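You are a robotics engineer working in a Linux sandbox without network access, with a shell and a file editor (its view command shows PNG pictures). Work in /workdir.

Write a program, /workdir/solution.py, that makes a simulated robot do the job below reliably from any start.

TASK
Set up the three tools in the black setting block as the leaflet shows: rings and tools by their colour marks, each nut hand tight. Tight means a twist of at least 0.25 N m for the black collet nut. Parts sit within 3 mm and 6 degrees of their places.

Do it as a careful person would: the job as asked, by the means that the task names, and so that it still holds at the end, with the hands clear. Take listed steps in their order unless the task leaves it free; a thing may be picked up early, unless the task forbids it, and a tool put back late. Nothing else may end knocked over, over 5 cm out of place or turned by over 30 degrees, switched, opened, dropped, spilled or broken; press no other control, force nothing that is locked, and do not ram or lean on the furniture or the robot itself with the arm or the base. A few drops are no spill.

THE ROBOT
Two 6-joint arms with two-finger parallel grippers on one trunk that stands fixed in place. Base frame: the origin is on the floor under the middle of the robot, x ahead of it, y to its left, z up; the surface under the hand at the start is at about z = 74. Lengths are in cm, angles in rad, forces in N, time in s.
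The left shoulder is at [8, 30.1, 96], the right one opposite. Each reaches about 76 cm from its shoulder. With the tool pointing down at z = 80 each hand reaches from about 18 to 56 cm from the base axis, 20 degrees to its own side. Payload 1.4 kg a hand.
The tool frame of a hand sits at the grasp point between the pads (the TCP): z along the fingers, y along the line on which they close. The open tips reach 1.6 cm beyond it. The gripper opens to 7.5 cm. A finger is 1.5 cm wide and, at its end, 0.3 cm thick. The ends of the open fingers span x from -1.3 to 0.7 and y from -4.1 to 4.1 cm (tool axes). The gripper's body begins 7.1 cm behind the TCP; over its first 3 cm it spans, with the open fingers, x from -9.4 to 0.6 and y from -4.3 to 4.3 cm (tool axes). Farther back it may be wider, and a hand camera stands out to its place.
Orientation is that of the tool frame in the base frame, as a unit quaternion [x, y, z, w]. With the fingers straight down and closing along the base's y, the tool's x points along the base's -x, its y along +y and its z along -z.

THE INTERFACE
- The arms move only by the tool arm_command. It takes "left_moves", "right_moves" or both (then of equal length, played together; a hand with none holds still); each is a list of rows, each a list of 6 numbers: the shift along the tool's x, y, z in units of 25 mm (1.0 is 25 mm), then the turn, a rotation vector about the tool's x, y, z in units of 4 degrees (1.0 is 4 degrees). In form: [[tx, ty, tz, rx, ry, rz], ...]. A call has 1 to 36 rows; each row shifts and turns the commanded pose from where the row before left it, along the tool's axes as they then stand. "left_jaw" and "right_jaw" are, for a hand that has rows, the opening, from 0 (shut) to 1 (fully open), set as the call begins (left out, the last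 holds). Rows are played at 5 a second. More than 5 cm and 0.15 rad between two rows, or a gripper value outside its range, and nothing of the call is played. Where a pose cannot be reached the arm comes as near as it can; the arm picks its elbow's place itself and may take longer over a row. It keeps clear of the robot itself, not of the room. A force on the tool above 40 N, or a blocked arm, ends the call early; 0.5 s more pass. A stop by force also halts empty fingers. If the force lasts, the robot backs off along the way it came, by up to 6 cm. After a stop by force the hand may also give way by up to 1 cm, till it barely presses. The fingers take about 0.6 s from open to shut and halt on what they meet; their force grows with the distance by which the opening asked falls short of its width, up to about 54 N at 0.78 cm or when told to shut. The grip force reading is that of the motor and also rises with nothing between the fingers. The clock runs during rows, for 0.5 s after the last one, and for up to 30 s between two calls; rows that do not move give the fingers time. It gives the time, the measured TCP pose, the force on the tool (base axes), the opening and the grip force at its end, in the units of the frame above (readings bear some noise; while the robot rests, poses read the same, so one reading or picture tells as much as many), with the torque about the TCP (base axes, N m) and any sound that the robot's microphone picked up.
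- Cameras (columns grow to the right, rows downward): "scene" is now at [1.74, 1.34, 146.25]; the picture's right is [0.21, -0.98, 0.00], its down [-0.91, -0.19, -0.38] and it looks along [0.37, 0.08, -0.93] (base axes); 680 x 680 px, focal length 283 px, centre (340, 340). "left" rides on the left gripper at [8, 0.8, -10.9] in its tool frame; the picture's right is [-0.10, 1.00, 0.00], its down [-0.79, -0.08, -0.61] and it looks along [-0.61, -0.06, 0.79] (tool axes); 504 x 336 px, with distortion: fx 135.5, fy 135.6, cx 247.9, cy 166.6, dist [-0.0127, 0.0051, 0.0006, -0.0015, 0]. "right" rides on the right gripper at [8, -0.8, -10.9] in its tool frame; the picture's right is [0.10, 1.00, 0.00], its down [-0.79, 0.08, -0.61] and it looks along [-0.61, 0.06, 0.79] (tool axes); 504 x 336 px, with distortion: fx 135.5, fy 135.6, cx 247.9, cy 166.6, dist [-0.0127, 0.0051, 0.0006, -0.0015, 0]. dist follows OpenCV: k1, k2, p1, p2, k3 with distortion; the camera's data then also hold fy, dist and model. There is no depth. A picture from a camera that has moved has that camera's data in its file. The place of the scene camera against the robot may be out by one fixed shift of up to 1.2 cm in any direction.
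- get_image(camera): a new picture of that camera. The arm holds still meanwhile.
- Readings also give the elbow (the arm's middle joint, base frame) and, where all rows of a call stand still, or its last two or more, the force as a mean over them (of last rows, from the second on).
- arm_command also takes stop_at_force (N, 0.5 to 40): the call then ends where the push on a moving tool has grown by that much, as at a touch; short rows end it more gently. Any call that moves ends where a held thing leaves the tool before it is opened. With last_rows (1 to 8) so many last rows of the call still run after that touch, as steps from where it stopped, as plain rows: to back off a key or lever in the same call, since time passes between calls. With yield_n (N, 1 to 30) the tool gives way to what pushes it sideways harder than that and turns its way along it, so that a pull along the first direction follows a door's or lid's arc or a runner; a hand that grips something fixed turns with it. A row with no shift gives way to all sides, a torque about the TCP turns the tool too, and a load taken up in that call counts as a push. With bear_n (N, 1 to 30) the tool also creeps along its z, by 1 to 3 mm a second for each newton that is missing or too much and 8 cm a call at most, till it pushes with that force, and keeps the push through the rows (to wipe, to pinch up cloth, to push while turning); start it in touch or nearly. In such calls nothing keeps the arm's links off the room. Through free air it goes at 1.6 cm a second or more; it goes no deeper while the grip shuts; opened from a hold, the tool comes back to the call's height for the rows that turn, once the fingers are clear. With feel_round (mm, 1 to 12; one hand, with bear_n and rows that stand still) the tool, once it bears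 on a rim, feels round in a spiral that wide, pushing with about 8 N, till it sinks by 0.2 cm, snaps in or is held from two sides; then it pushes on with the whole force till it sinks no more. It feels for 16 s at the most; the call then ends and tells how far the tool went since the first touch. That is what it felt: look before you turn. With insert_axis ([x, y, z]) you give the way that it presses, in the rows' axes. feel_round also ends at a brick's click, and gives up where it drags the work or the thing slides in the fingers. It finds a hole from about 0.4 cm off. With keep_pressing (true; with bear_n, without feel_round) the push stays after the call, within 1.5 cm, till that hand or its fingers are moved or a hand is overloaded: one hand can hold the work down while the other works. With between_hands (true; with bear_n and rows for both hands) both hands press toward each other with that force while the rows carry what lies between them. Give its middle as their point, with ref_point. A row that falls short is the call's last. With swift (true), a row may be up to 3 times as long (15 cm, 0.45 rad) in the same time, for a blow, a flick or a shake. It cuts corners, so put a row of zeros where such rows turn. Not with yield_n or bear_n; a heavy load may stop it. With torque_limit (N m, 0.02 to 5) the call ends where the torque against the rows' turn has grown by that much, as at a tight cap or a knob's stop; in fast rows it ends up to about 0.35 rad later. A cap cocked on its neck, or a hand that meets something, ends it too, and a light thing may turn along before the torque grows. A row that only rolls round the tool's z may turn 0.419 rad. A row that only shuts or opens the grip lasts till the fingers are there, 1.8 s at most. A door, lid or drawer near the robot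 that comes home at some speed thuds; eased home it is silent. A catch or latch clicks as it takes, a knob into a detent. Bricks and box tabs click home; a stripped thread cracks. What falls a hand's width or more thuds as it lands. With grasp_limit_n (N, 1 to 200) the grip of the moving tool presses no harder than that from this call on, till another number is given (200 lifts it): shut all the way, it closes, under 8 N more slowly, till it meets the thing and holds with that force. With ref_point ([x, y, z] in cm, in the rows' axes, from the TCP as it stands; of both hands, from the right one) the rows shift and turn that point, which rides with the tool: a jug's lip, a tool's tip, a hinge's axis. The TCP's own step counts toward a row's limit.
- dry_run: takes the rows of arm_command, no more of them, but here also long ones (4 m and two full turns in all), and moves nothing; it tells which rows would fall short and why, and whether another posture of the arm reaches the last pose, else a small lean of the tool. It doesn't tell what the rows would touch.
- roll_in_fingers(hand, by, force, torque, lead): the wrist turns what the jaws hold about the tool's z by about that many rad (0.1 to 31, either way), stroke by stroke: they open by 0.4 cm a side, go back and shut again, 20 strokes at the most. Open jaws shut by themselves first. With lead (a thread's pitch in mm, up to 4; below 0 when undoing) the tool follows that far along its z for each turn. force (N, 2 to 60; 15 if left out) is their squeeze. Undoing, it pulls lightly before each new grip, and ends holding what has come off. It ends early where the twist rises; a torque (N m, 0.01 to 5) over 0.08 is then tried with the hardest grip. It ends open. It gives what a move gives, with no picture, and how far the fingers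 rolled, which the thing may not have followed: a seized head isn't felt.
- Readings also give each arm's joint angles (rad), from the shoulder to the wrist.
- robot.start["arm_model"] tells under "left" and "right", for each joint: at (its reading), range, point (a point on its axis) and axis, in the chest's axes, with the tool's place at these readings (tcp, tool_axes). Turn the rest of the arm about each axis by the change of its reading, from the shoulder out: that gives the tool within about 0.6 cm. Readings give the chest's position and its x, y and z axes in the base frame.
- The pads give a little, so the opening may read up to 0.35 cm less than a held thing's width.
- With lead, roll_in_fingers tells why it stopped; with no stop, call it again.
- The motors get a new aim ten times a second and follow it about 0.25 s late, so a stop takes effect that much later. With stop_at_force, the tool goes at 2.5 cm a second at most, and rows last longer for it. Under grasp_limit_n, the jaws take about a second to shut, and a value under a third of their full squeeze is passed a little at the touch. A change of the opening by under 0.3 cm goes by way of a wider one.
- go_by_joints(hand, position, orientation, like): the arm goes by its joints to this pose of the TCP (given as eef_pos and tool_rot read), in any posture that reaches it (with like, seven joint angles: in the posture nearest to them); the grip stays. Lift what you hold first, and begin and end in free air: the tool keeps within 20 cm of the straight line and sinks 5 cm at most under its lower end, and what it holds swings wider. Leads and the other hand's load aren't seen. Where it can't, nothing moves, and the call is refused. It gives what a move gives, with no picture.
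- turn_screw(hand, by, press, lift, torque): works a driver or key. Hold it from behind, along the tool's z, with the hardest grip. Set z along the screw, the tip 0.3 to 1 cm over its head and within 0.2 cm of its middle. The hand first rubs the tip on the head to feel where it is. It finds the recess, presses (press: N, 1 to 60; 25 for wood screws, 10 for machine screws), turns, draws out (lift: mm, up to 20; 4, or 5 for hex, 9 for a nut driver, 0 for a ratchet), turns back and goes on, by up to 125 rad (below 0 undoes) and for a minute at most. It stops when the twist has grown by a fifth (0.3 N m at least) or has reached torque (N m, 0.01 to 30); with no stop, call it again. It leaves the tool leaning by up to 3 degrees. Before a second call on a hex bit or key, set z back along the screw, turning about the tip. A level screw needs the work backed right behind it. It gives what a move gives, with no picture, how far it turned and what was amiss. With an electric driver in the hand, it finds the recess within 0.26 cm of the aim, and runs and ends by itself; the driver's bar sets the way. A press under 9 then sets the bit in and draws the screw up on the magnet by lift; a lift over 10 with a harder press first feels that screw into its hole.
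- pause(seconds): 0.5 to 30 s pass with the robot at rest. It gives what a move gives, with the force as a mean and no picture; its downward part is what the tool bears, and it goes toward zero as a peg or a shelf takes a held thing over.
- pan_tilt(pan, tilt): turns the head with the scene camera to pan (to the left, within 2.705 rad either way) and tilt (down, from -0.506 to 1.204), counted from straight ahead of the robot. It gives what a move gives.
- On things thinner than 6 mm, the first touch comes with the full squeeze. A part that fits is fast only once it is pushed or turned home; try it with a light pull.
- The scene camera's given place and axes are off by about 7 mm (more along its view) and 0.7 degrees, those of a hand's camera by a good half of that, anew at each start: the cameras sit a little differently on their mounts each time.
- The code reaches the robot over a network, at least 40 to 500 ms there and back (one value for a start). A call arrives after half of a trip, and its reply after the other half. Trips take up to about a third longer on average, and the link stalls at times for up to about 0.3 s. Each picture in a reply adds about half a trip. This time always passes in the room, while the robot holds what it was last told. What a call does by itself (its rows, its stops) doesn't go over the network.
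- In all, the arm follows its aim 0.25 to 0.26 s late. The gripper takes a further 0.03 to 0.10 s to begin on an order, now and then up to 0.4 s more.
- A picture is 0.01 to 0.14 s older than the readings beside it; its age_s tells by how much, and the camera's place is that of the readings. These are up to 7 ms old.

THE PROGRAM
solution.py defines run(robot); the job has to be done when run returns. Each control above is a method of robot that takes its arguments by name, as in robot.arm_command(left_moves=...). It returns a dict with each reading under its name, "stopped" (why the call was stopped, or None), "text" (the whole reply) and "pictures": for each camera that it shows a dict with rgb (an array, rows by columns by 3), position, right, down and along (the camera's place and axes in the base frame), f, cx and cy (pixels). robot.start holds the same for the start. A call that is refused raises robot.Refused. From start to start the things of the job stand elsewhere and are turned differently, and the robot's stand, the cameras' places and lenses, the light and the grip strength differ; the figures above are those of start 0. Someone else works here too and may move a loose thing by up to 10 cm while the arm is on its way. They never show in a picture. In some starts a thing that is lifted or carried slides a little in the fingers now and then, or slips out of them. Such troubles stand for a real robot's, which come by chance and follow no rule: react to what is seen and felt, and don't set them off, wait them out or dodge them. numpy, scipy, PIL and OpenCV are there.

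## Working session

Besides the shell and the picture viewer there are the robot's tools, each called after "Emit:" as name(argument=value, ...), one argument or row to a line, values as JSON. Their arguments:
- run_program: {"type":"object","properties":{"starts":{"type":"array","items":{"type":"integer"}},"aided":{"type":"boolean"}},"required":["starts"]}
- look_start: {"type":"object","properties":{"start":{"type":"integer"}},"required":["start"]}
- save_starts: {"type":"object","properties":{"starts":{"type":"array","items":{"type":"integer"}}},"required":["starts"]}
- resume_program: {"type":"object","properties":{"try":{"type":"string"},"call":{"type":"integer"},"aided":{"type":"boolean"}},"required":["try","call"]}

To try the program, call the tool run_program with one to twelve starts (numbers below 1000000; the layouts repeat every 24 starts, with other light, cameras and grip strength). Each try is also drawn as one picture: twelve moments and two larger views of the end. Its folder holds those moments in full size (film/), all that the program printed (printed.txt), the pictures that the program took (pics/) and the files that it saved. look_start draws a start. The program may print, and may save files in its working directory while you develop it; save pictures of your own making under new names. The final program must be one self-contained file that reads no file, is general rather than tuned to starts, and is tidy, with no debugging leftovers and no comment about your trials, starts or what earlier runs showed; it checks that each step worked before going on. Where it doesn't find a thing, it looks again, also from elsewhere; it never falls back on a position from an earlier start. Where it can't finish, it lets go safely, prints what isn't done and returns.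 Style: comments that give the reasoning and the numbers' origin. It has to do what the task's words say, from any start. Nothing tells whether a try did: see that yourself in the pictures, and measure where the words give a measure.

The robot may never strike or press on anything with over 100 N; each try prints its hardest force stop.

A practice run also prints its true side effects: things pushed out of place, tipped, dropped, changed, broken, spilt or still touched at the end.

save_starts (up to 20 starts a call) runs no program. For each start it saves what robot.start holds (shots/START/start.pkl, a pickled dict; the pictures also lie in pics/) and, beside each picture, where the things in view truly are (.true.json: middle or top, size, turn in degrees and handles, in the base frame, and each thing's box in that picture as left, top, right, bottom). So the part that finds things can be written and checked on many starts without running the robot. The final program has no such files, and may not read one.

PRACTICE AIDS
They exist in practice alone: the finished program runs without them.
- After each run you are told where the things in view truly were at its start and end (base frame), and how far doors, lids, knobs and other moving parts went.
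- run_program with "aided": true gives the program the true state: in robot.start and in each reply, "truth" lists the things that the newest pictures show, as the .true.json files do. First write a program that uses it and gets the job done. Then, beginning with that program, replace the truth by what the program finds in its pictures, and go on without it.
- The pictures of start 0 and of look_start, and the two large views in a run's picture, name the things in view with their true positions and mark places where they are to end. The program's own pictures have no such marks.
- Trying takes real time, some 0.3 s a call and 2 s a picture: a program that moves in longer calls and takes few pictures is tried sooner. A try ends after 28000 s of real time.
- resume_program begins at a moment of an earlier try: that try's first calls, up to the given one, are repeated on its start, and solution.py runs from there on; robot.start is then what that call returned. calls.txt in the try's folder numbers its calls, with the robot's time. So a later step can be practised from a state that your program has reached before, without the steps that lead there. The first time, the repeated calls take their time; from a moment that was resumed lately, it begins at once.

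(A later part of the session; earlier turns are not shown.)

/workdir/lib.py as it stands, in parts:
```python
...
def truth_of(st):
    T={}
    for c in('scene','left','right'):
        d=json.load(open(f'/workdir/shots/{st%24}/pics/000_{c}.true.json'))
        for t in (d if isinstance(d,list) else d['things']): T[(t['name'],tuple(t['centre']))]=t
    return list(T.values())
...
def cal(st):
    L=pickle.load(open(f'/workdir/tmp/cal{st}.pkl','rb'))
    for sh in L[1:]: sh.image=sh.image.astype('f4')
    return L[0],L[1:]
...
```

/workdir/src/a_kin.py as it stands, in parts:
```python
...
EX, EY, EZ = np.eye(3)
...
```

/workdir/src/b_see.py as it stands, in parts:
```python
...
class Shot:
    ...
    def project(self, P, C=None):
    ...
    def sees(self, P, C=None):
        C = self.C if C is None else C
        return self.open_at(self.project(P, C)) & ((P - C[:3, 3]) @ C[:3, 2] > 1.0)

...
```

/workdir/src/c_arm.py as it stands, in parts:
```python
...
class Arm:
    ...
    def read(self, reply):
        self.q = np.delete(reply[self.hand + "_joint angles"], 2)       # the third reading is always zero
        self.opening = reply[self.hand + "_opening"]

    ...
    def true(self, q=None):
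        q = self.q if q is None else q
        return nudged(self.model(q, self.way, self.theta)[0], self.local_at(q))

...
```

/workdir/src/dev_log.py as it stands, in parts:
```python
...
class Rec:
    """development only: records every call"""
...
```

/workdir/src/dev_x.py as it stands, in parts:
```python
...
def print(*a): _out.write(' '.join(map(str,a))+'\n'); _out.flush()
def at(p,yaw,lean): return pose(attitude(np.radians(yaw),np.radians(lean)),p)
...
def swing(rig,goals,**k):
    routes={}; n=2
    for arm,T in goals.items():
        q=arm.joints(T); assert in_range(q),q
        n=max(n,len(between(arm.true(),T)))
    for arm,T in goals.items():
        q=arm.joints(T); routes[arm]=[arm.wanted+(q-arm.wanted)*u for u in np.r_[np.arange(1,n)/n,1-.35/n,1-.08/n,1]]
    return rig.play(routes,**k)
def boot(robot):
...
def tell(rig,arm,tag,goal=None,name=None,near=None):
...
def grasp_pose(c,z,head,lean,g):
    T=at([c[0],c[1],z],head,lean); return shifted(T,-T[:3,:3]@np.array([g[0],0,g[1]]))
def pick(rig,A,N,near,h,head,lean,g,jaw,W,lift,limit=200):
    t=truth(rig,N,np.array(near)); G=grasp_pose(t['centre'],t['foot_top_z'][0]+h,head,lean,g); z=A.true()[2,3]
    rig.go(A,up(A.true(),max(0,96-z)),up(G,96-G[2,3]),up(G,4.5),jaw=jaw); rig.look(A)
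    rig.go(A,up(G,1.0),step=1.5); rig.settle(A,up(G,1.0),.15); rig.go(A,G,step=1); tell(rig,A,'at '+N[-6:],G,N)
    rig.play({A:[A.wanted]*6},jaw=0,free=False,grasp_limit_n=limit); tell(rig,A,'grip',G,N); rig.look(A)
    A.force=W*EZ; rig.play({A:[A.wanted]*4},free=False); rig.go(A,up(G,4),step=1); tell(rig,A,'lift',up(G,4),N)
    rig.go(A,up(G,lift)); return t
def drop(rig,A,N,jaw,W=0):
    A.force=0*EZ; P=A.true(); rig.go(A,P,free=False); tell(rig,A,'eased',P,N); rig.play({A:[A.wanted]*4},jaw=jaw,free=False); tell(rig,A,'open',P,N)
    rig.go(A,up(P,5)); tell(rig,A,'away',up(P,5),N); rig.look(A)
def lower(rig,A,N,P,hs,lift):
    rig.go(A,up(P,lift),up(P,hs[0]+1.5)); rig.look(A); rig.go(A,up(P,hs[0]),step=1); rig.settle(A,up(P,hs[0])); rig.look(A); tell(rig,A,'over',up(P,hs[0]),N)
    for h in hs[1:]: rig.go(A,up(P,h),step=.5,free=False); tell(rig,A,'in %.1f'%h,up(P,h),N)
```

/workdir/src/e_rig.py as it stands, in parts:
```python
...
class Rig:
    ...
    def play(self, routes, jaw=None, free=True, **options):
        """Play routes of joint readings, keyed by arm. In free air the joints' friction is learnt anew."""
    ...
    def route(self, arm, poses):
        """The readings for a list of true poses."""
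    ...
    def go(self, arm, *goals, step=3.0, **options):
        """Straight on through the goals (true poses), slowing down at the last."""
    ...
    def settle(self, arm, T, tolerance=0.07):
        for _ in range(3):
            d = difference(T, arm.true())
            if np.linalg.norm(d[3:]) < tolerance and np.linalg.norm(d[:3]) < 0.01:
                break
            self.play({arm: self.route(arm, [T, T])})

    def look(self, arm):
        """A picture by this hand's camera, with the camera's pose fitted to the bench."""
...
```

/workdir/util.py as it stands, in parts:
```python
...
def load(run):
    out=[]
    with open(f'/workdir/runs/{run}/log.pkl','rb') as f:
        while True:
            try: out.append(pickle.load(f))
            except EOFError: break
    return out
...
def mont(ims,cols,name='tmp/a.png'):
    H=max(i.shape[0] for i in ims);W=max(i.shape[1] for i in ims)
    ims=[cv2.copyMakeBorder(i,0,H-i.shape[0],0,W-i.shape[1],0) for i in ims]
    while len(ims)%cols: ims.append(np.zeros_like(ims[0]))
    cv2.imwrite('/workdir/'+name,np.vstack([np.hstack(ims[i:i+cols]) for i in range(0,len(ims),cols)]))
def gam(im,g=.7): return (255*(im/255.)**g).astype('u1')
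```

```bash
cd /workdir && cat src/dev_log.py src/dev_x.py mk.sh lib.py util.py; cat src/exp6.py
```

```text
import pickle as _pk, time as _tm
class Rec:
    """development only: records every call"""
    def __init__(s, robot):
        s._r = robot; s.start = robot.start; s.Refused = robot.Refused; s.n = 0
        s._f = open('log.pkl', 'wb'); s._put('start', {}, robot.start)
    def _put(s, name, k, r):
        r = dict(r); r.pop('text', None) if name in ('get_image',) else None
        r['pictures'] = {c: {a: b for a, b in p.items() if a != 'rgb'} for c, p in r.get('pictures', {}).items()}
        _pk.dump((s.n, name, k, r), s._f); s._f.flush()
    def note(s, **k):
        _pk.dump((s.n, 'note', k, {}), s._f); s._f.flush()
    def __getattr__(s, name):
        def f(**k):
            s.n += 1
            r = getattr(s._r, name)(**k); s._put(name, k, r); return r
        return f

np.set_printoptions(precision=2,suppress=True,linewidth=170)
_out=open('out.txt','w')
def print(*a): _out.write(' '.join(map(str,a))+'\n'); _out.flush()
def at(p,yaw,lean): return pose(attitude(np.radians(yaw),np.radians(lean)),p)
def snap(o): return np.array([49.5+5*round((o[0]-49.5)/5),3.9+5*round((o[1]-3.9)/5),74.])
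def swing(rig,goals,**k):
    routes={}; n=2
    for arm,T in goals.items():
        q=arm.joints(T); assert in_range(q),q
        n=max(n,len(between(arm.true(),T)))
    for arm,T in goals.items():
        q=arm.joints(T); routes[arm]=[arm.wanted+(q-arm.wanted)*u for u in np.r_[np.arange(1,n)/n,1-.35/n,1-.08/n,1]]
    return rig.play(routes,**k)
def boot(robot):
    rig=Rig(robot); L,R=rig.arms['left'],rig.arms['right']; rig.empty=COLOURS
    swing(rig,{a:at([46,48*SIDE[h],114],25*SIDE[h],72) for h,a in rig.arms.items()})
    robot.pan_tilt(pan=0.0,tilt=1.0); sc=Shot(robot.get_image(camera='scene')['pictures']['scene']); sc.balance(); rig.origin=snap(find_block(sc))
    for h,a in rig.arms.items():
        sh=Shot(robot.get_image(camera=h)['pictures'][h]); sh.image/=np.median(sh.image)
        x,cov,share=fit_camera(sh,hand_outline(h,a.opening),a.mount,np.diag([.005]*3+[.45]*3)**2); a.mount=nudged(a.mount,x)
    y=rig.origin[1]
    for l,r in ((((46,10,100),-15,20),((46,-48,100),-15,20)),(((48,48,100),10,20),((46,-10,100),15,20)),(((44,30,98),-25,25),((44,-30,98),25,25))):
        swing(rig,{L:at(*l),R:at(*r)}); rig.look(L); rig.look(R)
    return rig,L,R
def truth(rig,name,near=None):
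    T=[t for t in rig.reply['truth'] if t['name']==name]
    return min(T,key=lambda t:np.linalg.norm(np.array(t['centre'][:2])-near[:2]) if near is not None else 0) if T else None
def tell(rig,arm,tag,goal=None,name=None,near=None):
    r=rig.reply; h=arm.hand; T=arm.true(); s='%-8s'%tag
    if goal is not None: d=difference(T,goal); s+=' err%s %sdeg'%(d[3:],np.degrees(d[:3]).round(1))
    s+=' F%s Mz%.2f op%.2f'%(np.array(r[h+'_wrist_force']),r[h+'_ft_torque'][2],arm.opening)
    t=truth(rig,name,T[:3,3] if near is None else near) if name else None
    if t: s+=' | %s y%s t%s'%(t['centre'],t['yaw'],t['tilt'])
    if r['stopped']: s+=' STOP '+r['stopped']
    s+=''.join(' ##'+l for l in r['text'].split('\n') if not l.startswith(('time','left','right','chest','head')))
    print(s)

up=lambda T,h:shifted(T,[0,0,h])
def grasp_pose(c,z,head,lean,g):
    T=at([c[0],c[1],z],head,lean); return shifted(T,-T[:3,:3]@np.array([g[0],0,g[1]]))
def pick(rig,A,N,near,h,head,lean,g,jaw,W,lift,limit=200):
    t=truth(rig,N,np.array(near)); G=grasp_pose(t['centre'],t['foot_top_z'][0]+h,head,lean,g); z=A.true()[2,3]
    rig.go(A,up(A.true(),max(0,96-z)),up(G,96-G[2,3]),up(G,4.5),jaw=jaw); rig.look(A)
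    rig.go(A,up(G,1.0),step=1.5); rig.settle(A,up(G,1.0),.15); rig.go(A,G,step=1); tell(rig,A,'at '+N[-6:],G,N)
    rig.play({A:[A.wanted]*6},jaw=0,free=False,grasp_limit_n=limit); tell(rig,A,'grip',G,N); rig.look(A)
    A.force=W*EZ; rig.play({A:[A.wanted]*4},free=False); rig.go(A,up(G,4),step=1); tell(rig,A,'lift',up(G,4),N)
    rig.go(A,up(G,lift)); return t
def drop(rig,A,N,jaw,W=0):
    A.force=0*EZ; P=A.true(); rig.go(A,P,free=False); tell(rig,A,'eased',P,N); rig.play({A:[A.wanted]*4},jaw=jaw,free=False); tell(rig,A,'open',P,N)
    rig.go(A,up(P,5)); tell(rig,A,'away',up(P,5),N); rig.look(A)
def lower(rig,A,N,P,hs,lift):
    rig.go(A,up(P,lift),up(P,hs[0]+1.5)); rig.look(A); rig.go(A,up(P,hs[0]),step=1); rig.settle(A,up(P,hs[0])); rig.look(A); tell(rig,A,'over',up(P,hs[0]),N)
    for h in hs[1:]: rig.go(A,up(P,h),step=.5,free=False); tell(rig,A,'in %.1f'%h,up(P,h),N)
#!/bin/bash
cd /workdir; cat src/[a-h]_*.py src/dev_log.py src/dev_x.py "$@" > solution.py; python3 -c "import ast;ast.parse(open('solution.py').read())"
from util import *
for _f in sorted(glob.glob('/workdir/src/[b-h]_*.py')): exec(compile(open(_f).read(),_f,'exec'))
def pic(s):
    d=dict(s); d['rgb']=s['bgr'][...,::-1]; return d
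def mkshot(s): return Shot(pic(s))
def view(sh,Z=3): return cv2.resize(gam(np.clip(sh.image[...,::-1]*110,0,255)),None,fx=Z,fy=Z,interpolation=cv2.INTER_CUBIC)
def show(sh,o,C=None,Z=3,col=(255,0,255),im=None):
    if im is None: im=view(sh,Z)
    uv,n,ok=o.drawn(sh,C); t=n[:,::-1]*[-1,1]*.6
    for u,t in zip(uv[ok],t[ok]): draw(im,np.array([u-t,u+t]),Z,col)
    return im
def truth_of(st):
    T={}
    for c in('scene','left','right'):
        d=json.load(open(f'/workdir/shots/{st%24}/pics/000_{c}.true.json'))
        for t in (d if isinstance(d,list) else d['things']): T[(t['name'],tuple(t['centre']))]=t
    return list(T.values())
def snap(o): return np.array([49.5+5*round((o[0]-49.5)/5),3.9+5*round((o[1]-3.9)/5),74.])
def cal(st):
    L=pickle.load(open(f'/workdir/tmp/cal{st}.pkl','rb'))
    for sh in L[1:]: sh.image=sh.image.astype('f4')
    return L[0],L[1:]
def sideview(sh,c,R=5,z0=-2.5,z1=13,K=28):
    d=np.r_[np.array(c[:2])-sh.C[:2,3],0]; d/=np.linalg.norm(d); t=np.cross(d,EZ)
    u,z=np.meshgrid(np.arange(-R,R,1/K),np.arange(z1,z0,-1/K)); P=np.r_[c[:2],74]+u[...,None]*t+z[...,None]*EZ
    uv=sh.project(P).astype('f4'); im=gam(np.clip(cv2.remap(sh.image,uv,None,cv2.INTER_CUBIC)[...,::-1]*110,0,255))
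    return np.ascontiguousarray(im),t
def recal(run,upto=10**9):
    """calibrated shots of a logged run (re-fitted offline)"""
    S=shots(run); start=dict(load(run)[0][3]); start['pictures']={s['cam']:pic(s) for s in S[:3]}
    sc=mkshot(S[3]); sc.balance(); origin=snap(find_block(sc)); arms={h:Arm(h,start) for h in HANDS}; out=[]
    for s in S[4:6]:
        a=arms[s['cam']]; a.read(s['last']); sh=mkshot(s); sh.image/=np.median(sh.image)
        a.mount=nudged(a.mount,fit_camera(sh,hand_outline(a.hand,a.opening),a.mount,np.diag([.005]*3+[.45]*3)**2)[0])
    for s in S[6:]:
        if s['cam']=='scene' or s['n']>upto: continue
        a=arms[s['cam']]; q0=a.q; a.read(s['last']); a.way=np.clip(a.way+(a.q-q0)/.002,-1,1)
        sh=mkshot(s); sh.C,prior=a.camera(); hide(sh,[apply(a.true(),P) for P in hand_pieces(a.opening)]); sh.balance()
        x,cov,share=fit_camera(sh,bench_outline(origin,sh.C[:3,3]),sh.C,prior)
        wide=np.linalg.inv(np.linalg.inv(cov)-.96*np.linalg.inv(prior)); a.learn(nudged(sh.C,wide@np.linalg.solve(cov,x)),wide); sh.C=a.camera()[0]
        sh.truth=s['truth']; sh.n=s['n']; sh.T=a.true(); sh.softened={}; out.append(sh)
    return origin,out
import pickle,json,glob,os,sys
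exec(open('/workdir/src/a_kin.py').read())
np.set_printoptions(precision=3,suppress=True,linewidth=170)
def load(run):
    out=[]
    with open(f'/workdir/runs/{run}/log.pkl','rb') as f:
        while True:
            try: out.append(pickle.load(f))
            except EOFError: break
    return out
def Tof(r,h): return pose(Rotation.from_quat(r[h+'_tool_rot']).as_matrix(),r[h+'_eef_pos'])
def qof(r,h): return np.delete(r[h+'_joint angles'],2)
def img(run,n,c): return cv2.imread(f'/workdir/runs/{run}/pics/{n:03d}_{c}.png')
def shots(run):
    L=load(run); out=[]; last=None; truth=None
    files={c:sorted(glob.glob(f'/workdir/runs/{run}/pics/*_{c}.png'),key=lambda f:int(os.path.basename(f).split('_')[0])) for c in ('left','right','scene')}
    for n,name,k,r in L:
        if 'left_eef_pos' in r: last=r
        if r.get('truth'): truth=r['truth']
        for c,p in r.get('pictures',{}).items():
            d=dict(p,n=n,cam=c,run=run,truth=truth,last=last); d['file']=files[c].pop(0); d['bgr']=cv2.imread(d['file'])
            d['C']=pose(np.array([p['right'],p['down'],p['along']]).T,p['position'])
            if c!='scene': d['T']=Tof(last,c); d['q']=qof(last,c)
            out.append(d)
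    return out
def proj(s,P,C=None):
    C=s['C'] if C is None else C
    X=(np.asarray(P,float)-C[:3,3])@C[:3,:3]; z=np.maximum(X[...,2],1e-3); x=X[...,0]/z; y=X[...,1]/z
    if 'dist' in s:
        k1,k2,p1,p2,_=s['dist']; r2=np.minimum(x*x+y*y,8); g=1+k1*r2+k2*r2*r2
        x,y=x*g+2*p1*x*y+p2*(r2+2*x*x),y*g+p1*(r2+2*y*y)+2*p2*x*y
    return np.stack([s['cx']+s['f']*x,s['cy']+s.get('fy',s['f'])*y],-1)
def circ(c,r,z,n=40):
    a=np.linspace(0,2*np.pi,n); return np.c_[c[0]+r*np.cos(a),c[1]+r*np.sin(a),np.full(n,z)]
def draw(im,uv,S,col=(255,0,255),off=0.5):
    cv2.polylines(im,[np.clip(((uv+off)*S-.5)*16,-1e6,1e6).astype('i4')],False,col,1,cv2.LINE_AA,4)
def mont(ims,cols,name='tmp/a.png'):
    H=max(i.shape[0] for i in ims);W=max(i.shape[1] for i in ims)
    ims=[cv2.copyMakeBorder(i,0,H-i.shape[0],0,W-i.shape[1],0) for i in ims]
    while len(ims)%cols: ims.append(np.zeros_like(ims[0]))
    cv2.imwrite('/workdir/'+name,np.vstack([np.hstack(ims[i:i+cols]) for i in range(0,len(ims),cols)]))
def gam(im,g=.7): return (255*(im/255.)**g).astype('u1')
def run(robot):
    robot=Rec(robot); rig=Rig(robot); A=list(rig.arms.values()); rng=np.random.default_rng(0)
    swing(rig,{a:at([56,22*SIDE[a.hand],92],-5*SIDE[a.hand],30) for a in A})
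    q0={a:a.q.copy() for a in A}; d=np.array([1,1,1,-1,1,1.]); P=PLAY*[1,1,1,.7,.8,.8]
    def raw(seq):
        k={}
        for a in A:
            rows=[]
            for dq in seq:
                T=forward(a.hand,q0[a]+dq); s=inv(a.aim)@T; a.aim=T; rows.append([*(s[:3,3]/2.5).tolist(),*(np.degrees(rotvec(s[:3,:3]))/4).tolist()])
            k[a.hand+'_moves']=rows
        r=robot.arm_command(**k)
        for a in A: a.read(r)
        return [q0[a]+seq[-1]-a.q for a in A]
    sg=np.array([1,1,-1,1,-1,1.])
    S={'appr':lambda t:[t-d*(P+.012)]*2+[t+d*(P-.012*u) for u in(.9,.55,.25,.07,0)],
       'appr+wait':lambda t:[t-d*(P+.012)]*2+[t+d*(P-.012*u) for u in(.9,.55,.25,.07,0,0,0,0)],
       'dith1':lambda t:[t+sg*P*u*(-1)**i for i,u in enumerate(np.linspace(2.6,.8,10))]+[t],
       'dith2':lambda t:[t+sg*P*u*(-1)**(i//2) for i,u in enumerate(np.repeat(np.linspace(1.7,.7,6),2))]+[t],
       'jump':None,'jump+wait':None}
    for name,f in S.items():
        E=[]; last=np.zeros(6)
        for k in range(12):
            t=rng.normal(size=6)*.005
            if f: E.append(raw(f(t)))
            else:
                w=np.sign(t-last); last=t; E.append(np.array(raw([t+w*P]*(2 if name=='jump' else 5)))-w*P)
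        E=np.array(E)
        for i,a in enumerate(A):
            Pt,Ax,T=chain(a.hand,q0[a]); J=np.cross(Ax,T[:3,3]-Pt)
            print('%-10s'%name,a.hand[0],'mean',np.degrees(E[:,i].mean(0)),'sd',np.degrees(E[:,i].std(0)),'xyz',(E[:,i]@J).std(0))
```

View /workdir/start0/pics/000_scene.png

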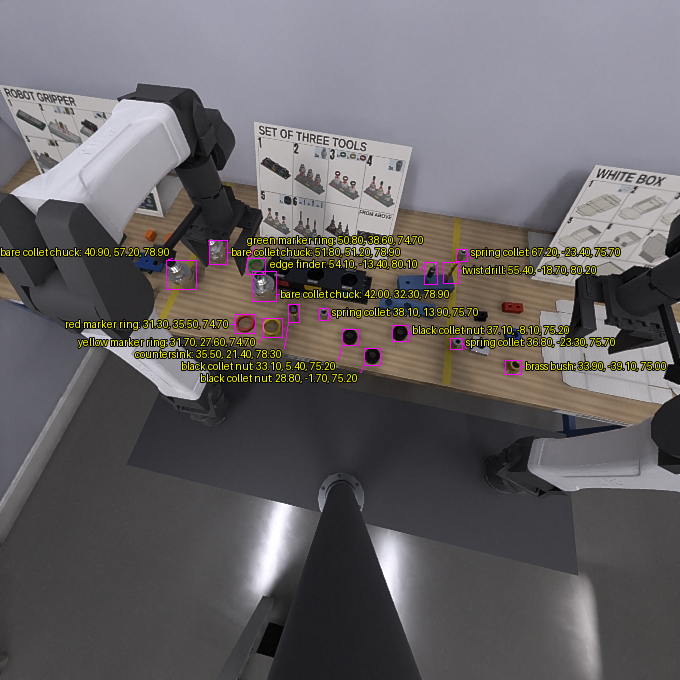

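```bash
cd /workdir && cat src/exp5.py; cat runs/011_start24/out.txt; ls runs | tr '\n' ' '; python3 -c "
exec(open('lib.py').read())
for t in truth_of(8): print({k:v for k,v in t.items() if k!='box'})
"
```

```text
def run(robot):
    robot=Rec(robot); rig,L,R=boot(robot); bore=rig.origin+[0,0,0]
    swing(rig,{R:at([36,-45,104],-20,30)})
    N='bare collet chuck'; t=pick(rig,L,N,[42,32],7.4,10,30,(0,0),6,6.6,9)
    P=grasp_pose(bore,75+7.4,-30,30,(0,0)); lower(rig,L,N,P,[3.5,1,0],7); L.force=-3*EZ; rig.go(L,P,free=False); tell(rig,L,'press',P,N); drop(rig,L,N,6); rig.empty=('red','green')
    N='yellow marker ring'; g=(-.1,.9); t=pick(rig,L,N,[32,28],.95,-5,10,g,7.5,0.1,14,15)
    P=grasp_pose(bore,80.2+.95,-15,10,g); lower(rig,L,N,P,[5.2,3.5,2,1,0.4,0,-.4],9); drop(rig,L,N,7)
    N='spring collet'; t=pick(rig,L,N,[38,14],2.9,-25,10,g,5,0.5,16,20)
    P=grasp_pose(bore,84.8+2.9,-15,10,g); lower(rig,L,N,P,[.6,-1,-1.8,-2.2,-2.6],3); drop(rig,L,N,4.5)
    N='black collet nut'; g=(-.1,.6); t=pick(rig,L,N,[33,5],1.3,-45,25,g,6.5,1.0,16,30)
    P=grasp_pose(bore,84.8+1.3,30,25,g); lower(rig,L,N,P,[1.6,.6,0,-.4,-.8],4); rig.look(L)
    L.force=-3*EZ; z=(L.true()@[g[0],0,g[1],1])[2]
    for k in range(4):
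        for a,b in ((30,-20),(-20,-70)):
            rig.play({L:rig.route(L,[grasp_pose(bore,z,x,25,g) for x in np.linspace(a,b,14)[1:]])},free=False); P=grasp_pose(bore,z,b,25,g); tell(rig,L,'turn',P,N)
        z=(L.true()@[g[0],0,g[1],1])[2]; L.force=0*EZ
        rig.go(L,grasp_pose(bore,z,-70,25,g),free=False); rig.play({L:[L.wanted]*3},jaw=6,free=False); tell(rig,L,'open',P,N)
        rig.play({L:rig.route(L,[grasp_pose(bore,z,x,25,g) for x in np.linspace(-70,30,24)[1:]])}); rig.settle(L,grasp_pose(bore,z,30,25,g)); rig.look(L)
        if k==3: break
        rig.play({L:[L.wanted]*5},jaw=0,free=False); L.force=-2*EZ; tell(rig,L,'grip',grasp_pose(bore,z,30,25,g),N)
at  chuck err[-0.05  0.07 -0.03] [0.  0.1 0.1]deg F[-0.9 -0.8  1.2] Mz0.00 op6.00 | [42.0, 32.3, 78.9] y-50.0 t0
grip     err[ 0.03  0.03 -0.01] [ 0.1 -0.2  0.1]deg F[-0.9 -0.3  2.5] Mz0.01 op3.93 | [42.0, 32.4, 78.9] y-49.0 t0
lift     err[-0.17 -0.06 -0.28] [-0.2  0.6  0.1]deg F[  0.3   0.  -11.2] Mz-0.02 op3.93 | [41.6, 32.3, 82.4] y-49.0 t1
over     err[ 0.09 -0.1  -0.  ] [-0.1 -0.2 -0.2]deg F[ 0.4 -0.8 -5. ] Mz-0.01 op3.93 | [49.5, 18.8, 83.5] y-90.0 t0
in 1.0   err[0.02 0.   0.08] [ 0.2 -0.1  0. ]deg F[ 0.3 -0.8 -4.9] Mz0.00 op3.93 | [49.5, 18.9, 81.0] y-89.0 t0
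in 0.0   err[-0.03  0.02  0.06] [ 0.2 -0.1  0. ]deg F[-0.5 -0.3 -4.1] Mz0.01 op3.93 | [49.4, 18.9, 80.0] y-89.0 t0
press    err[-0.17  0.05 -0.19] [0.2 0.3 0.3]deg F[-0.7  0.8  2.3] Mz-0.01 op3.93 | [49.4, 18.9, 79.9] y-89.0 t0
eased    err[ 0.    0.01 -0.  ] [-0.   0.   0.2]deg F[-2.   0.5  2.5] Mz-0.05 op3.93 | [49.4, 18.9, 79.9] y-89.0 t0
open     err[ 0.    0.01 -0.  ] [-0.   0.   0.2]deg F[-0.3  0.1  1.8] Mz-0.03 op6.03 | [49.4, 18.9, 79.9] y-89.0 t0
away     err[-0.31  0.04 -0.21] [0.3 0.7 0.1]deg F[-2.1  1.2 -2.1] Mz-0.01 op6.03 | [49.4, 18.9, 79.9] y-89.0 t0
at r ring err[-0.33  0.16 -0.11] [ 0.2  0.8 -0.2]deg F[-0.8  0.   0.9] Mz0.05 op7.50 | [31.7, 27.6, 74.7] y179.0 t0
grip     err[-0.21  0.15 -0.11] [ 0.3  0.5 -0.4]deg F[-1.8  1.   1.4] Mz0.05 op5.24 | [31.7, 27.7, 74.7] y179.0 t0
lift     err[0.29 0.04 0.2 ] [ 0.1 -0.1  0.1]deg F[ 0.   0.1 -1.8] Mz-0.07 op5.22 | [32.1, 27.6, 78.9] y180.0 t0
over     err[-0.16 -0.1  -0.08] [ 0.   0.3 -0.3]deg F[-2.2  0.1  0.5] Mz0.03 op5.22 | [49.4, 18.8, 86.2] y169.0 t1
in 3.5   err[0.21 0.1  0.4 ] [-0.1 -0.6  0.2]deg F[-0.5 -0.3  1.2] Mz-0.02 op5.22 | [49.8, 19.0, 85.0] y170.0 t1
in 2.0   err[0.24 0.08 0.96] [-0.1 -0.6  0.2]deg F[-0.1 -0.4  4.4] Mz-0.05 op5.22 | [49.8, 19.0, 84.1] y170.0 t1
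in 1.0   err[0.23 0.06 1.49] [-0.4 -0.7  0.3]deg F[ 0.6 -1.4  5.7] Mz-0.03 op5.22 | [49.8, 18.9, 83.7] y171.0 t10
in 0.4   err[-0.    0.04  1.47] [-0.4 -0.3  0.4]deg F[-0.1  0.1  5.2] Mz-0.05 op5.21 | [49.6, 18.9, 83.1] y173.0 t17
in 0.0   err[0.03 0.04 1.82] [-0.4 -0.4  0.4]deg F[ 1.  -0.6  6.9] Mz-0.02 op5.21 | [49.5, 18.9, 83.1] y173.0 t17
in -0.4  err[-0.    0.05  2.09] [-0.3 -0.3  0.4]deg F[-0.6 -0.7  9.6] Mz-0.02 op5.21 | [49.5, 18.9, 83.1] y173.0 t17
eased    err[-0.01  0.02  0.16] [-0.1 -0.   0. ]deg F[-2.2 -0.1 -0.9] Mz-0.01 op5.21 | [49.5, 18.9, 83.1] y173.0 t16
open     err[-0.    0.07  0.16] [-0.2  0.   0.1]deg F[-0.6 -0.2 -1.3] Mz-0.05 op7.00 | [49.3, 18.9, 81.5] y171.0 t0
away     err[ 0.09  0.07 -0.18] [-0.2  0.2  0.1]deg F[ 0.4 -0.5 -2.3] Mz0.01 op7.00 | [49.3, 18.9, 81.5] y171.0 t0
at collet err[ 0.04 -0.12  0.03] [-0.3 -0.2 -0. ]deg F[-0.3 -0.2  1.1] Mz-0.02 op5.05 | [38.1, 13.9, 75.7] y-164.0 t0
grip     err[-0.09 -0.13 -0.13] [-0.4  0.1 -0.1]deg F[0.7 0.7 1.1] Mz0.00 op2.37 | [38.0, 13.7, 75.7] y-164.0 t0
lift     err[-0.05  0.02 -0.14] [ 0.2  0.1 -0.2]deg F[-3.8  1.  -1.8] Mz0.01 op2.37 | [38.1, 14.0, 79.7] y-164.0 t1
over     err[-0.1   0.04  0.03] [0.2 0.2 0. ]deg F[-3.3  0.5 -0.6] Mz0.03 op2.37 | [49.4, 18.9, 87.3] y-154.0 t1
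in -1.0  err[ 0.04 -0.01  0.13] [-0.2 -0.3  0.1]deg F[0.  0.2 0.8] Mz0.03 op2.37 | [49.6, 18.9, 85.8] y-154.0 t0
in -1.8  err[-0.01 -0.    0.23] [-0.2 -0.3  0.1]deg F[ 0.1 -0.2  0.9] Mz-0.01 op2.37 | [49.5, 18.9, 85.1] y-154.0 t0
in -2.2  err[-0.14  0.03  0.11] [-0.1  0.1  0.1]deg F[-0.5  0.5  1.2] Mz0.02 op2.37 | [49.5, 18.9, 84.6] y-154.0 t1
in -2.6  err[-0.05  0.06  0.4 ] [-0.3 -0.   0.2]deg F[-3.4 -0.3  3. ] Mz0.06 op2.37 | [49.5, 18.9, 84.5] y-154.0 t1
eased    err[-0.01  0.   -0.02] [-0. -0. -0.]deg F[ 1.1 -0.1 -1.2] Mz-0.01 op2.37 | [49.5, 18.9, 84.5] y-154.0 t1
open     err[-0.01  0.   -0.02] [-0. -0. -0.]deg F[ 0.8 -0.5 -0.9] Mz0.00 op4.47 | [49.4, 18.9, 84.1] y-154.0 t0
away     err[ 0.08 -0.13  0.02] [-0.  -0.1 -0.2]deg F[-2.9  0.8 -2.6] Mz0.03 op4.47 | [49.4, 18.9, 84.1] y-154.0 t0
at et nut err[-0.25  0.24 -0.17] [0.2 0.3 0.1]deg F[-0.2  0.4  1. ] Mz0.02 op6.46 | [33.1, 5.4, 75.2] y-90.0 t0
grip     err[-0.2   0.23 -0.16] [0.1 0.1 0.3]deg F[-0.1  0.3  1.8] Mz-0.02 op4.11 | [33.1, 5.4, 75.2] y-90.0 t0
lift     err[ 0.08 -0.06  0.07] [-0.1 -0.3  0.1]deg F[ 0.2  0.3 -3.4] Mz-0.03 op4.11 | [33.4, 5.2, 79.3] y-90.0 t0
over     err[ 0.23 -0.16  0.21] [-0.5 -0.8 -0.1]deg F[ 2.9 -1.5 -0.9] Mz-0.02 op4.11 | [49.9, 18.9, 88.0] y-16.0 t1
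in 0.6   err[-0.   -0.03  0.08] [-0.1 -0.  -0. ]deg F[ 0.6 -0.6  0. ] Mz-0.01 op4.11 | [49.7, 19.1, 86.8] y-15.0 t0
in 0.0   err[-0.15  0.05  0.06] [ 0.1 -0.  -0. ]deg F[-0.2 -0.1 -1. ] Mz-0.02 op4.11 | [49.5, 19.2, 86.2] y-15.0 t0
in -0.4  err[-0.03  0.01  0.21] [ 0.  -0.2  0. ]deg F[ 0.4 -0.6  2.6] Mz-0.02 op4.11 | [49.6, 19.1, 85.9] y-15.0 t0
in -0.8  err[-0.01  0.01  0.61] [ 0.  -0.2  0. ]deg F[ 0.9 -1.1  5.3] Mz-0.01 op4.11 | [49.6, 19.1, 85.9] y-15.0 t0
turn     err[-0.32  0.15 -0.2 ] [0.3 0.4 0.6]deg F[-0.1  0.4  0.7] Mz0.11 op4.11 | [49.4, 18.9, 85.7] y-65.0 t0
turn     err[-0.14  0.38 -0.25] [0.7 0.3 1. ]deg F[-1.4 -0.6  1.6] Mz0.11 op4.11 | [49.4, 18.9, 85.7] y-115.0 t0
open     err[-0.16  0.23 -0.22] [0.5 0.2 0.4]deg F[ 0.  -0.6  1.1] Mz0.04 op6.01 | [49.4, 18.9, 85.7] y-115.0 t0
grip     err[0.09 0.1  0.13] [ 0.3 -0.2  0.1]deg F[-1.4 -0.7  1.2] Mz0.02 op4.06 | [49.4, 18.9, 85.7] y-115.0 t0
turn     err[-0.02 -0.02  0.  ] [ 0.2 -0.1  0.9]deg F[-0.5  0.7  0.6] Mz0.08 op4.06 | [49.4, 18.9, 85.7] y-164.0 t0
turn     err[-0.06 -0.03 -0.03] [0.1 0.1 0.4]deg F[-4.7  0.8  0.3] Mz0.04 op4.06 | [49.4, 18.9, 85.7] y145.0 t0
open     err[ 0.06 -0.07  0.04] [-0.  -0.2  0.2]deg F[-0.2 -0.2  0.1] Mz0.02 op5.97 | [49.4, 18.9, 85.7] y145.0 t0
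grip     err[-0.   -0.04 -0.01] [0.2 0.1 0. ]deg F[-2.4  1.   0.4] Mz0.02 op4.09 | [49.4, 18.9, 85.7] y145.0 t0
turn     err[-0.03 -0.07 -0.02] [ 0.1 -0.2  0.6]deg F[ 0.1 -0.2 -0.5] Mz0.03 op4.09 | [49.4, 18.9, 85.7] y95.0 t0
turn     err[-0.03  0.03 -0.07] [0.4 0.3 0.1]deg F[-5.2  0.7  0. ] Mz0.07 op4.09 | [49.4, 18.9, 85.6] y45.0 t0
open     err[-0.03  0.01 -0.15] [0.5 0.2 0.1]deg F[ 1.7 -0.9  0.6] Mz-0.01 op5.98 | [49.4, 18.9, 85.6] y45.0 t0
grip     err[ 0.   -0.02  0.04] [0.2 0.3 0.1]deg F[-0.5 -0.2  1.1] Mz0.01 op4.09 | [49.4, 18.9, 85.6] y45.0 t0
turn     err[-0.11 -0.04 -0.02] [0.  0.1 0.6]deg F[-2.4  0.3  0.9] Mz0.07 op4.09 | [49.4, 18.9, 85.6] y-4.0 t0
turn     err[-0.01  0.08  0.02] [0.2 0.2 0.6]deg F[-4.4  0.4  0.9] Mz0.06 op4.09 | [49.4, 18.9, 85.6] y-54.0 t0
open     err[-0.06  0.    0.02] [-0.   0.3  0.3]deg F[-2.8 -0.3 -0.7] Mz0.06 op5.98 | [49.4, 18.9, 85.6] y-55.0 t0
003_start1 004_start0 005_start0 005_start11 005_start7 006_start0 007_start0 008_start24 008_start25 008_start26 008_start27 008_start28 008_start29 008_start30 008_start31 008_start32 008_start33 008_start34 008_start35 009_start24 010_start24 011_start24 012_start24 012_start29 {'name': 'bare collet chuck', 'centre': [66.2, 23.0, 78.9], 'size': [6.3, 5.3, 9.8], 'yaw': 58.0, 'tilt': 0, 'foot_top_z': [74.0, 83.8]}
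{'name': 'red marker ring', 'centre': [49.5, 8.6, 74.7], 'size': [5.3, 5.3, 1.4], 'yaw': -23.0, 'tilt': 0, 'foot_top_z': [74.0, 75.4]}
{'name': 'spring collet', 'centre': [50.9, -36.8, 75.7], 'size': [2.5, 2.5, 3.4], 'yaw': -6.0, 'tilt': 0, 'foot_top_z': [74.0, 77.4]}
{'name': 'twist drill', 'centre': [57.4, -44.3, 80.2], 'size': [1.2, 1.2, 11.4], 'yaw': -8.0, 'tilt': 0, 'foot_top_z': [74.5, 85.9]}
{'name': 'bare collet chuck', 'centre': [34.8, -13.0, 78.9], 'size': [6.3, 5.3, 9.8], 'yaw': -15.0, 'tilt': 0, 'foot_top_z': [74.0, 83.8]}
{'name': 'yellow marker ring', 'centre': [37.5, -0.5, 74.7], 'size': [5.3, 5.3, 1.4], 'yaw': 2.0, 'tilt': 0, 'foot_top_z': [74.0, 75.4]}
{'name': 'spring collet', 'centre': [40.4, -39.7, 75.7], 'size': [2.5, 2.5, 3.4], 'yaw': 19.0, 'tilt': 0, 'foot_top_z': [74.0, 77.4]}
{'name': 'countersink', 'centre': [48.8, -53.6, 78.3], 'size': [2.5, 2.5, 8.5], 'yaw': -171.0, 'tilt': 0, 'foot_top_z': [74.0, 82.5]}
{'name': 'bare collet chuck', 'centre': [57.5, 33.1, 78.9], 'size': [6.3, 5.3, 9.8], 'yaw': -170.0, 'tilt': 0, 'foot_top_z': [74.0, 83.8]}
{'name': 'green marker ring', 'centre': [40.4, 19.5, 74.7], 'size': [5.3, 5.3, 1.4], 'yaw': -92.0, 'tilt': 0, 'foot_top_z': [74.0, 75.4]}
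{'name': 'spring collet', 'centre': [51.7, -44.2, 75.7], 'size': [2.5, 2.5, 3.4], 'yaw': -169.0, 'tilt': 0, 'foot_top_z': [74.0, 77.4]}
{'name': 'edge finder', 'centre': [58.2, -38.8, 80.1], 'size': [1.8, 1.8, 11.2], 'yaw': -8.0, 'tilt': 0, 'foot_top_z': [74.5, 85.7]}
{'name': 'black collet nut', 'centre': [42.1, -25.4, 75.2], 'size': [4.2, 4.2, 2.3], 'yaw': -16.0, 'tilt': 0, 'foot_top_z': [74.0, 76.3]}
{'name': 'black collet nut', 'centre': [34.0, -21.8, 75.2], 'size': [4.2, 4.2, 2.3], 'yaw': 28.0, 'tilt': 0, 'foot_top_z': [74.0, 76.3]}
{'name': 'black collet nut', 'centre': [31.4, -44.5, 75.2], 'size': [4.2, 4.2, 2.3], 'yaw': -155.0, 'tilt': 0, 'foot_top_z': [74.0, 76.3]}
{'name': 'collet stand', 'centre': [45.9, -39.1, 74.8], 'size': [16.0, 4.0, 1.7], 'yaw': -90.0, 'tilt': 0, 'foot_top_z': [74.0, 75.7]}
```

```bash
cd /workdir && ls -t tmp | head -40; ls runs/003_start1 runs/003_start1/pics | head -40; cat crop.py
```

```text
a.png
r011.pkl
b6.png
b5.png
b4.png
b3.png
b2.png
b1.png
cal35.pkl
cal34.pkl
cal33.pkl
cal32.pkl
cal31.pkl
cal30.pkl
cal29.pkl
cal28.pkl
cal27.pkl
cal26.pkl
cal25.pkl
cal24.pkl
fing.pkl
ba.pkl
ba0.pkl
top.png
lay.png
g3.png
g2.png
g1.png
g0.png
b.png
runs/003_start1:
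pics

runs/003_start1/pics:
000_left.json
000_left.png
000_right.json
000_right.png
000_scene.json
000_scene.png
import sys,cv2
p=sys.argv[1]; x0,y0,x1,y1,s=map(int,sys.argv[2:7]); out=sys.argv[7]
im=cv2.imread(p)[y0:y1,x0:x1]
cv2.imwrite(out,cv2.resize(im,None,fx=s,fy=s,interpolation=cv2.INTER_CUBIC))
```

```bash
cd /workdir && cat > t7.py <<'E'
exec(open('lib.py').read())
# rectified leaflet, averaged over the best views
for st in (24,):
    o,S=cal(st)
    ims=[]
    for sh in S:
        u,v=np.meshgrid(np.arange(30,-30,-1/18),np.arange(33,-1,-1/18))
        P=np.stack([o[0]+11+v*np.cos(np.radians(56)),o[1]+u,74+v*np.sin(np.radians(56))],-1)
        ok=sh.sees(P); 
        if ok.mean()>.6:
            d=np.linalg.norm(sh.C[:3,3]-P[300,540]); print(d,ok.mean())
            ims.append((d,gam(np.clip(cv2.remap(sh.image,sh.project(P).astype('f4'),None,cv2.INTER_CUBIC)[...,::-1]*70,0,255))))
    ims.sort(key=lambda a:a[0]); mont([i for d,i in ims[:2]],1)
E
python3 t7.py; ls runs/005_start0/pics | wc -l; ls runs/004_start0/pics
```

```text
92.15805578167391 1.0
48.72472499310338 0.6257231905107722
71.67749734081785 0.7523662551440329
56.95314244488581 0.6037657346889373
45.873091728268975 0.7643473129992738
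46.14031072180392 0.8414730089566691
34.337734936531916 0.8087917574437182
58.6503027202025 0.769753086419753
34.88502493136427 0.8107585935608811
96
000_left.json
000_left.png
000_right.json
000_right.png
000_scene.json
000_scene.png
002_left.json
002_left.png
004_left.json
004_left.png
007_left.json
007_left.png
009_left.json
009_left.png
011_left.json
011_left.png
014_left.json
014_left.png
016_left.json
016_left.png
020_left.json
020_left.png
022_left.json
022_left.png
024_left.json
024_left.png
028_right.json
028_right.png
030_right.json
030_right.png
034_right.json
034_right.png
037_right.json
037_right.png
039_scene.json
039_scene.png
```

View /workdir/tmp/a.png

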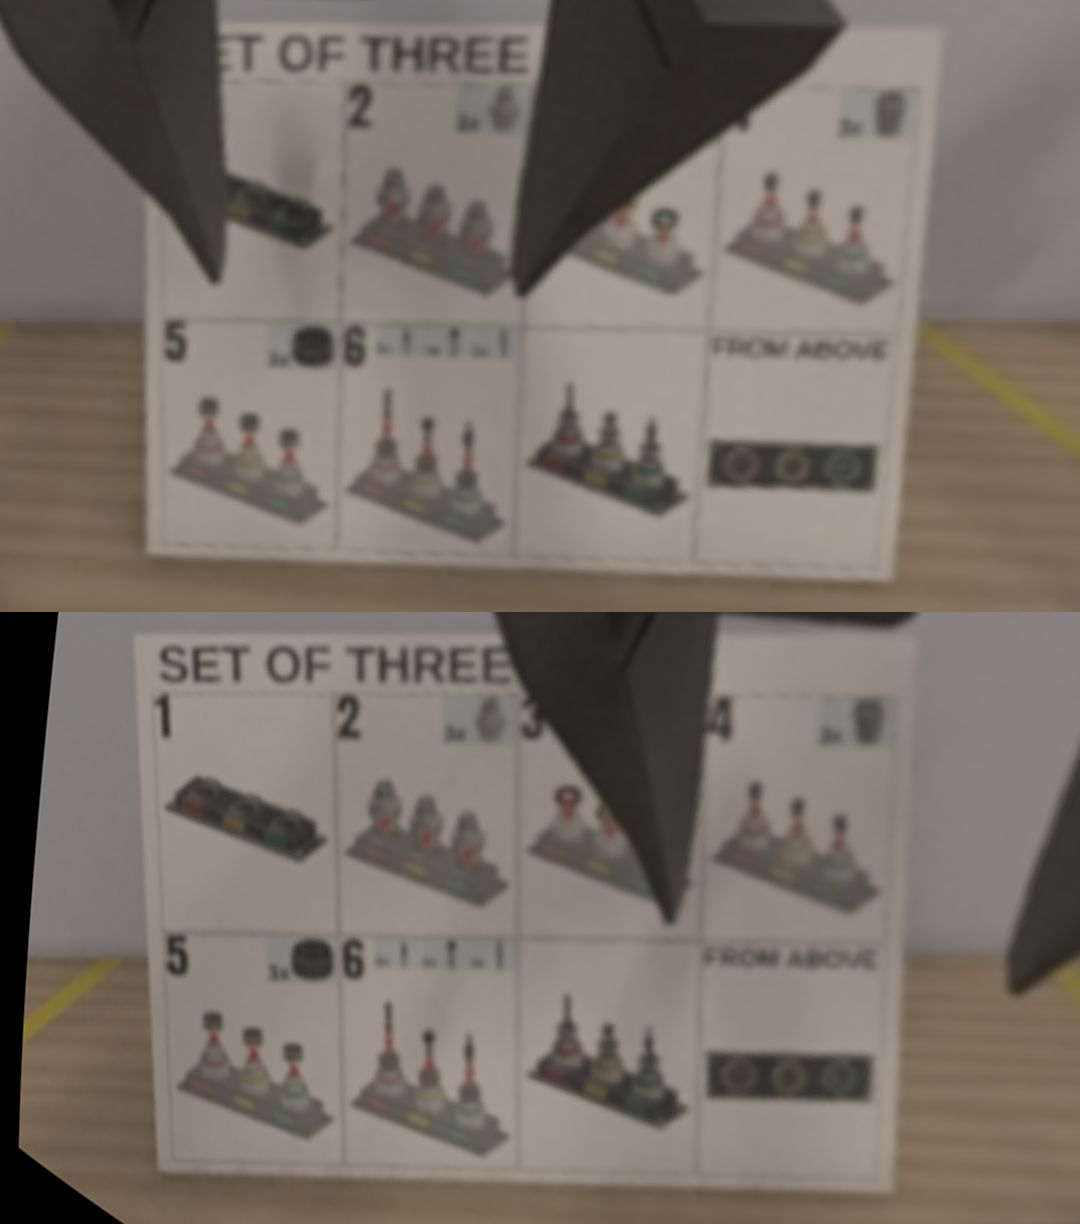

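```bash
cd /workdir && python3 -c "
exec(open('lib.py').read())
print(cal(32)[0])"
cat >> src/dev_x.py <<'E'
def save(rig,tag,**k):
    _pk.dump(dict(arms={h:vars(a) for h,a in rig.arms.items()},origin=rig.origin,empty=rig.empty,k=k),open('ck_%s.pkl'%tag,'wb')); print('CHECKPOINT',tag,'call',rig.robot.n)
def restore(robot,run,tag):
    d=_pk.load(open('/workdir/runs/%s/ck_%s.pkl'%(run,tag),'rb')); rig=Rig.__new__(Rig); rig.robot=robot; rig.reply=robot.start; rig.origin=d['origin']; rig.empty=d['empty']; rig.arms={}
    for h,v in d['arms'].items(): rig.arms[h]=Arm.__new__(Arm); vars(rig.arms[h]).update(v)
    return rig,rig.arms['left'],rig.arms['right'],d['k']
E
cat > src/exp7.py <<'E'
def run(robot):
    robot=Rec(robot); rig,L,R=boot(robot); bore=rig.origin+[0,-10,0]
    swing(rig,{L:at([36,45,104],20,30)}); A=R
    N='bare collet chuck'; t=pick(rig,A,N,[35,-13],7.4,45,30,(0,0),6,6.6,9)
    P=grasp_pose(bore,75+7.4,-30,30,(0,0)); lower(rig,A,N,P,[3.5,1,0],7); A.force=-3*EZ; rig.go(A,P,free=False); tell(rig,A,'press',P,N); drop(rig,A,N,6); rig.empty=('red','yellow')
    g=(-.1,.9)
    N='spring collet'; t=pick(rig,A,N,[40,-40],2.9,-10,15,g,5,0.5,16,20)
    P=grasp_pose(bore,84.8+2.9,15,20,g); lower(rig,A,N,P,[.6,-1,-1.8,-2.2],3); drop(rig,A,N,4.5)
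    N='black collet nut'; g=(-.1,.6); t=pick(rig,A,N,[34,-22],1.3,10,25,g,6.5,1.0,16,20)
    P=grasp_pose(bore,84.8+1.3,60,25,g); lower(rig,A,N,P,[1.6,.6,0,-.4],4); rig.look(A)
    A.force=-3*EZ; z=(A.true()@[g[0],0,g[1],1])[2]
    for k in range(20):
        rig.play({A:rig.route(A,[grasp_pose(bore,z,x,25,g) for x in np.linspace(60,-40,26)[1:]])},free=False); P=grasp_pose(bore,z,-40,25,g); tell(rig,A,'turn%d'%k,P,N)
        tight=abs(rig.reply['right_ft_torque'][2])>.25
        z=(A.true()@[g[0],0,g[1],1])[2]; A.force=0*EZ
        rig.go(A,grasp_pose(bore,z,-40,25,g),free=False); rig.play({A:[A.wanted]*3},jaw=6,free=False)
        rig.play({A:rig.route(A,[grasp_pose(bore,z,x,25,g) for x in np.linspace(-40,60,24)[1:]])}); rig.settle(A,grasp_pose(bore,z,60,25,g)); save(rig,'n%d'%k,z=z,bore=bore)
        if tight: break
        rig.play({A:[A.wanted]*5},jaw=0,free=False); A.force=-1*EZ
    rig.look(A)
E
./mk.sh src/exp7.py
```

```text
[ 49.5 -11.1  74. ]
```

Emit:
run_program(
  starts=[32],
  aided=true,
)

```text
start 32: the program ran to its end; ended at 494 s after 231 calls; force stops 0; side effects: ts nut1 is still touched; picture: runs/013_start32/film.png
truly, at the start (base frame, cm): bare collet chuck middle [66.2, 23.0, 78.9], turned 58.0 degrees; red marker ring middle [49.5, 8.6, 74.7], turned -23.0 degrees; spring collet middle [50.9, -36.8, 75.7], turned -6.0 degrees; twist drill middle [57.4, -44.3, 80.2], turned -8.0 degrees; bare collet chuck middle [34.8, -13.0, 78.9], turned -15.0 degrees; yellow marker ring middle [37.5, -0.5, 74.7], turned 2.0 degrees; spring collet middle [40.4, -39.7, 75.7], turned 19.0 degrees; countersink middle [48.8, -53.6, 78.3], turned -171.0 degrees; bare collet chuck middle [57.5, 33.1, 78.9], turned -170.0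 degrees; green marker ring middle [40.4, 19.5, 74.7], turned -92.0 degrees; spring collet middle [51.7, -44.2, 75.7], turned -169.0 degrees; edge finder middle [58.2, -38.8, 80.1], turned -8.0 degrees; black collet nut middle [42.1, -25.4, 75.2], turned -16.0 degrees; black collet nut middle [34.0, -21.8, 75.2], turned 28.0 degrees; black collet nut middle [31.4, -44.5, 75.2], turned -155.0 degrees; square flange middle [37.9, -60.1, 74.8], turned -95.0 degrees
truly, at the end (base frame, cm): bare collet chuck middle [66.2, 23.0, 78.9], turned 58.0 degrees; red marker ring middle [49.5, 8.6, 74.7], turned -23.0 degrees; spring collet middle [50.9, -36.8, 75.7], turned -6.0 degrees; twist drill middle [57.4, -44.3, 80.2], turned -8.0 degrees; bare collet chuck middle [32.6, -4.5, 78.9], turned -17.0 degrees; yellow marker ring middle [37.5, -0.5, 74.7], turned 2.0 degrees; spring collet middle [48.8, -20.8, 75.9], turned 32.0 degrees; countersink middle [48.8, -53.6, 78.3], turned -171.0 degrees; bare collet chuck middle [57.5, 33.1, 78.9], turned -170.0 degrees; green marker ring middle [40.4, 19.5, 74.7], turned -92.0 degrees; spring collet middle [51.7, -44.2, 75.7], turned -169.0 degrees; edge finder middle [58.2, -38.8, 80.1], turned -8.0 degrees; black collet nut middle [42.1, -25.4, 75.2], turned -16.0 degrees; black collet nut middle [49.6, -21.2, 77.3], turned -54.0 degrees; black collet nut middle [31.4, -44.5, 75.2], turned -155.0 degrees; collet stand middle [45.9, -39.1, 74.8], turned -90.0 degrees
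```

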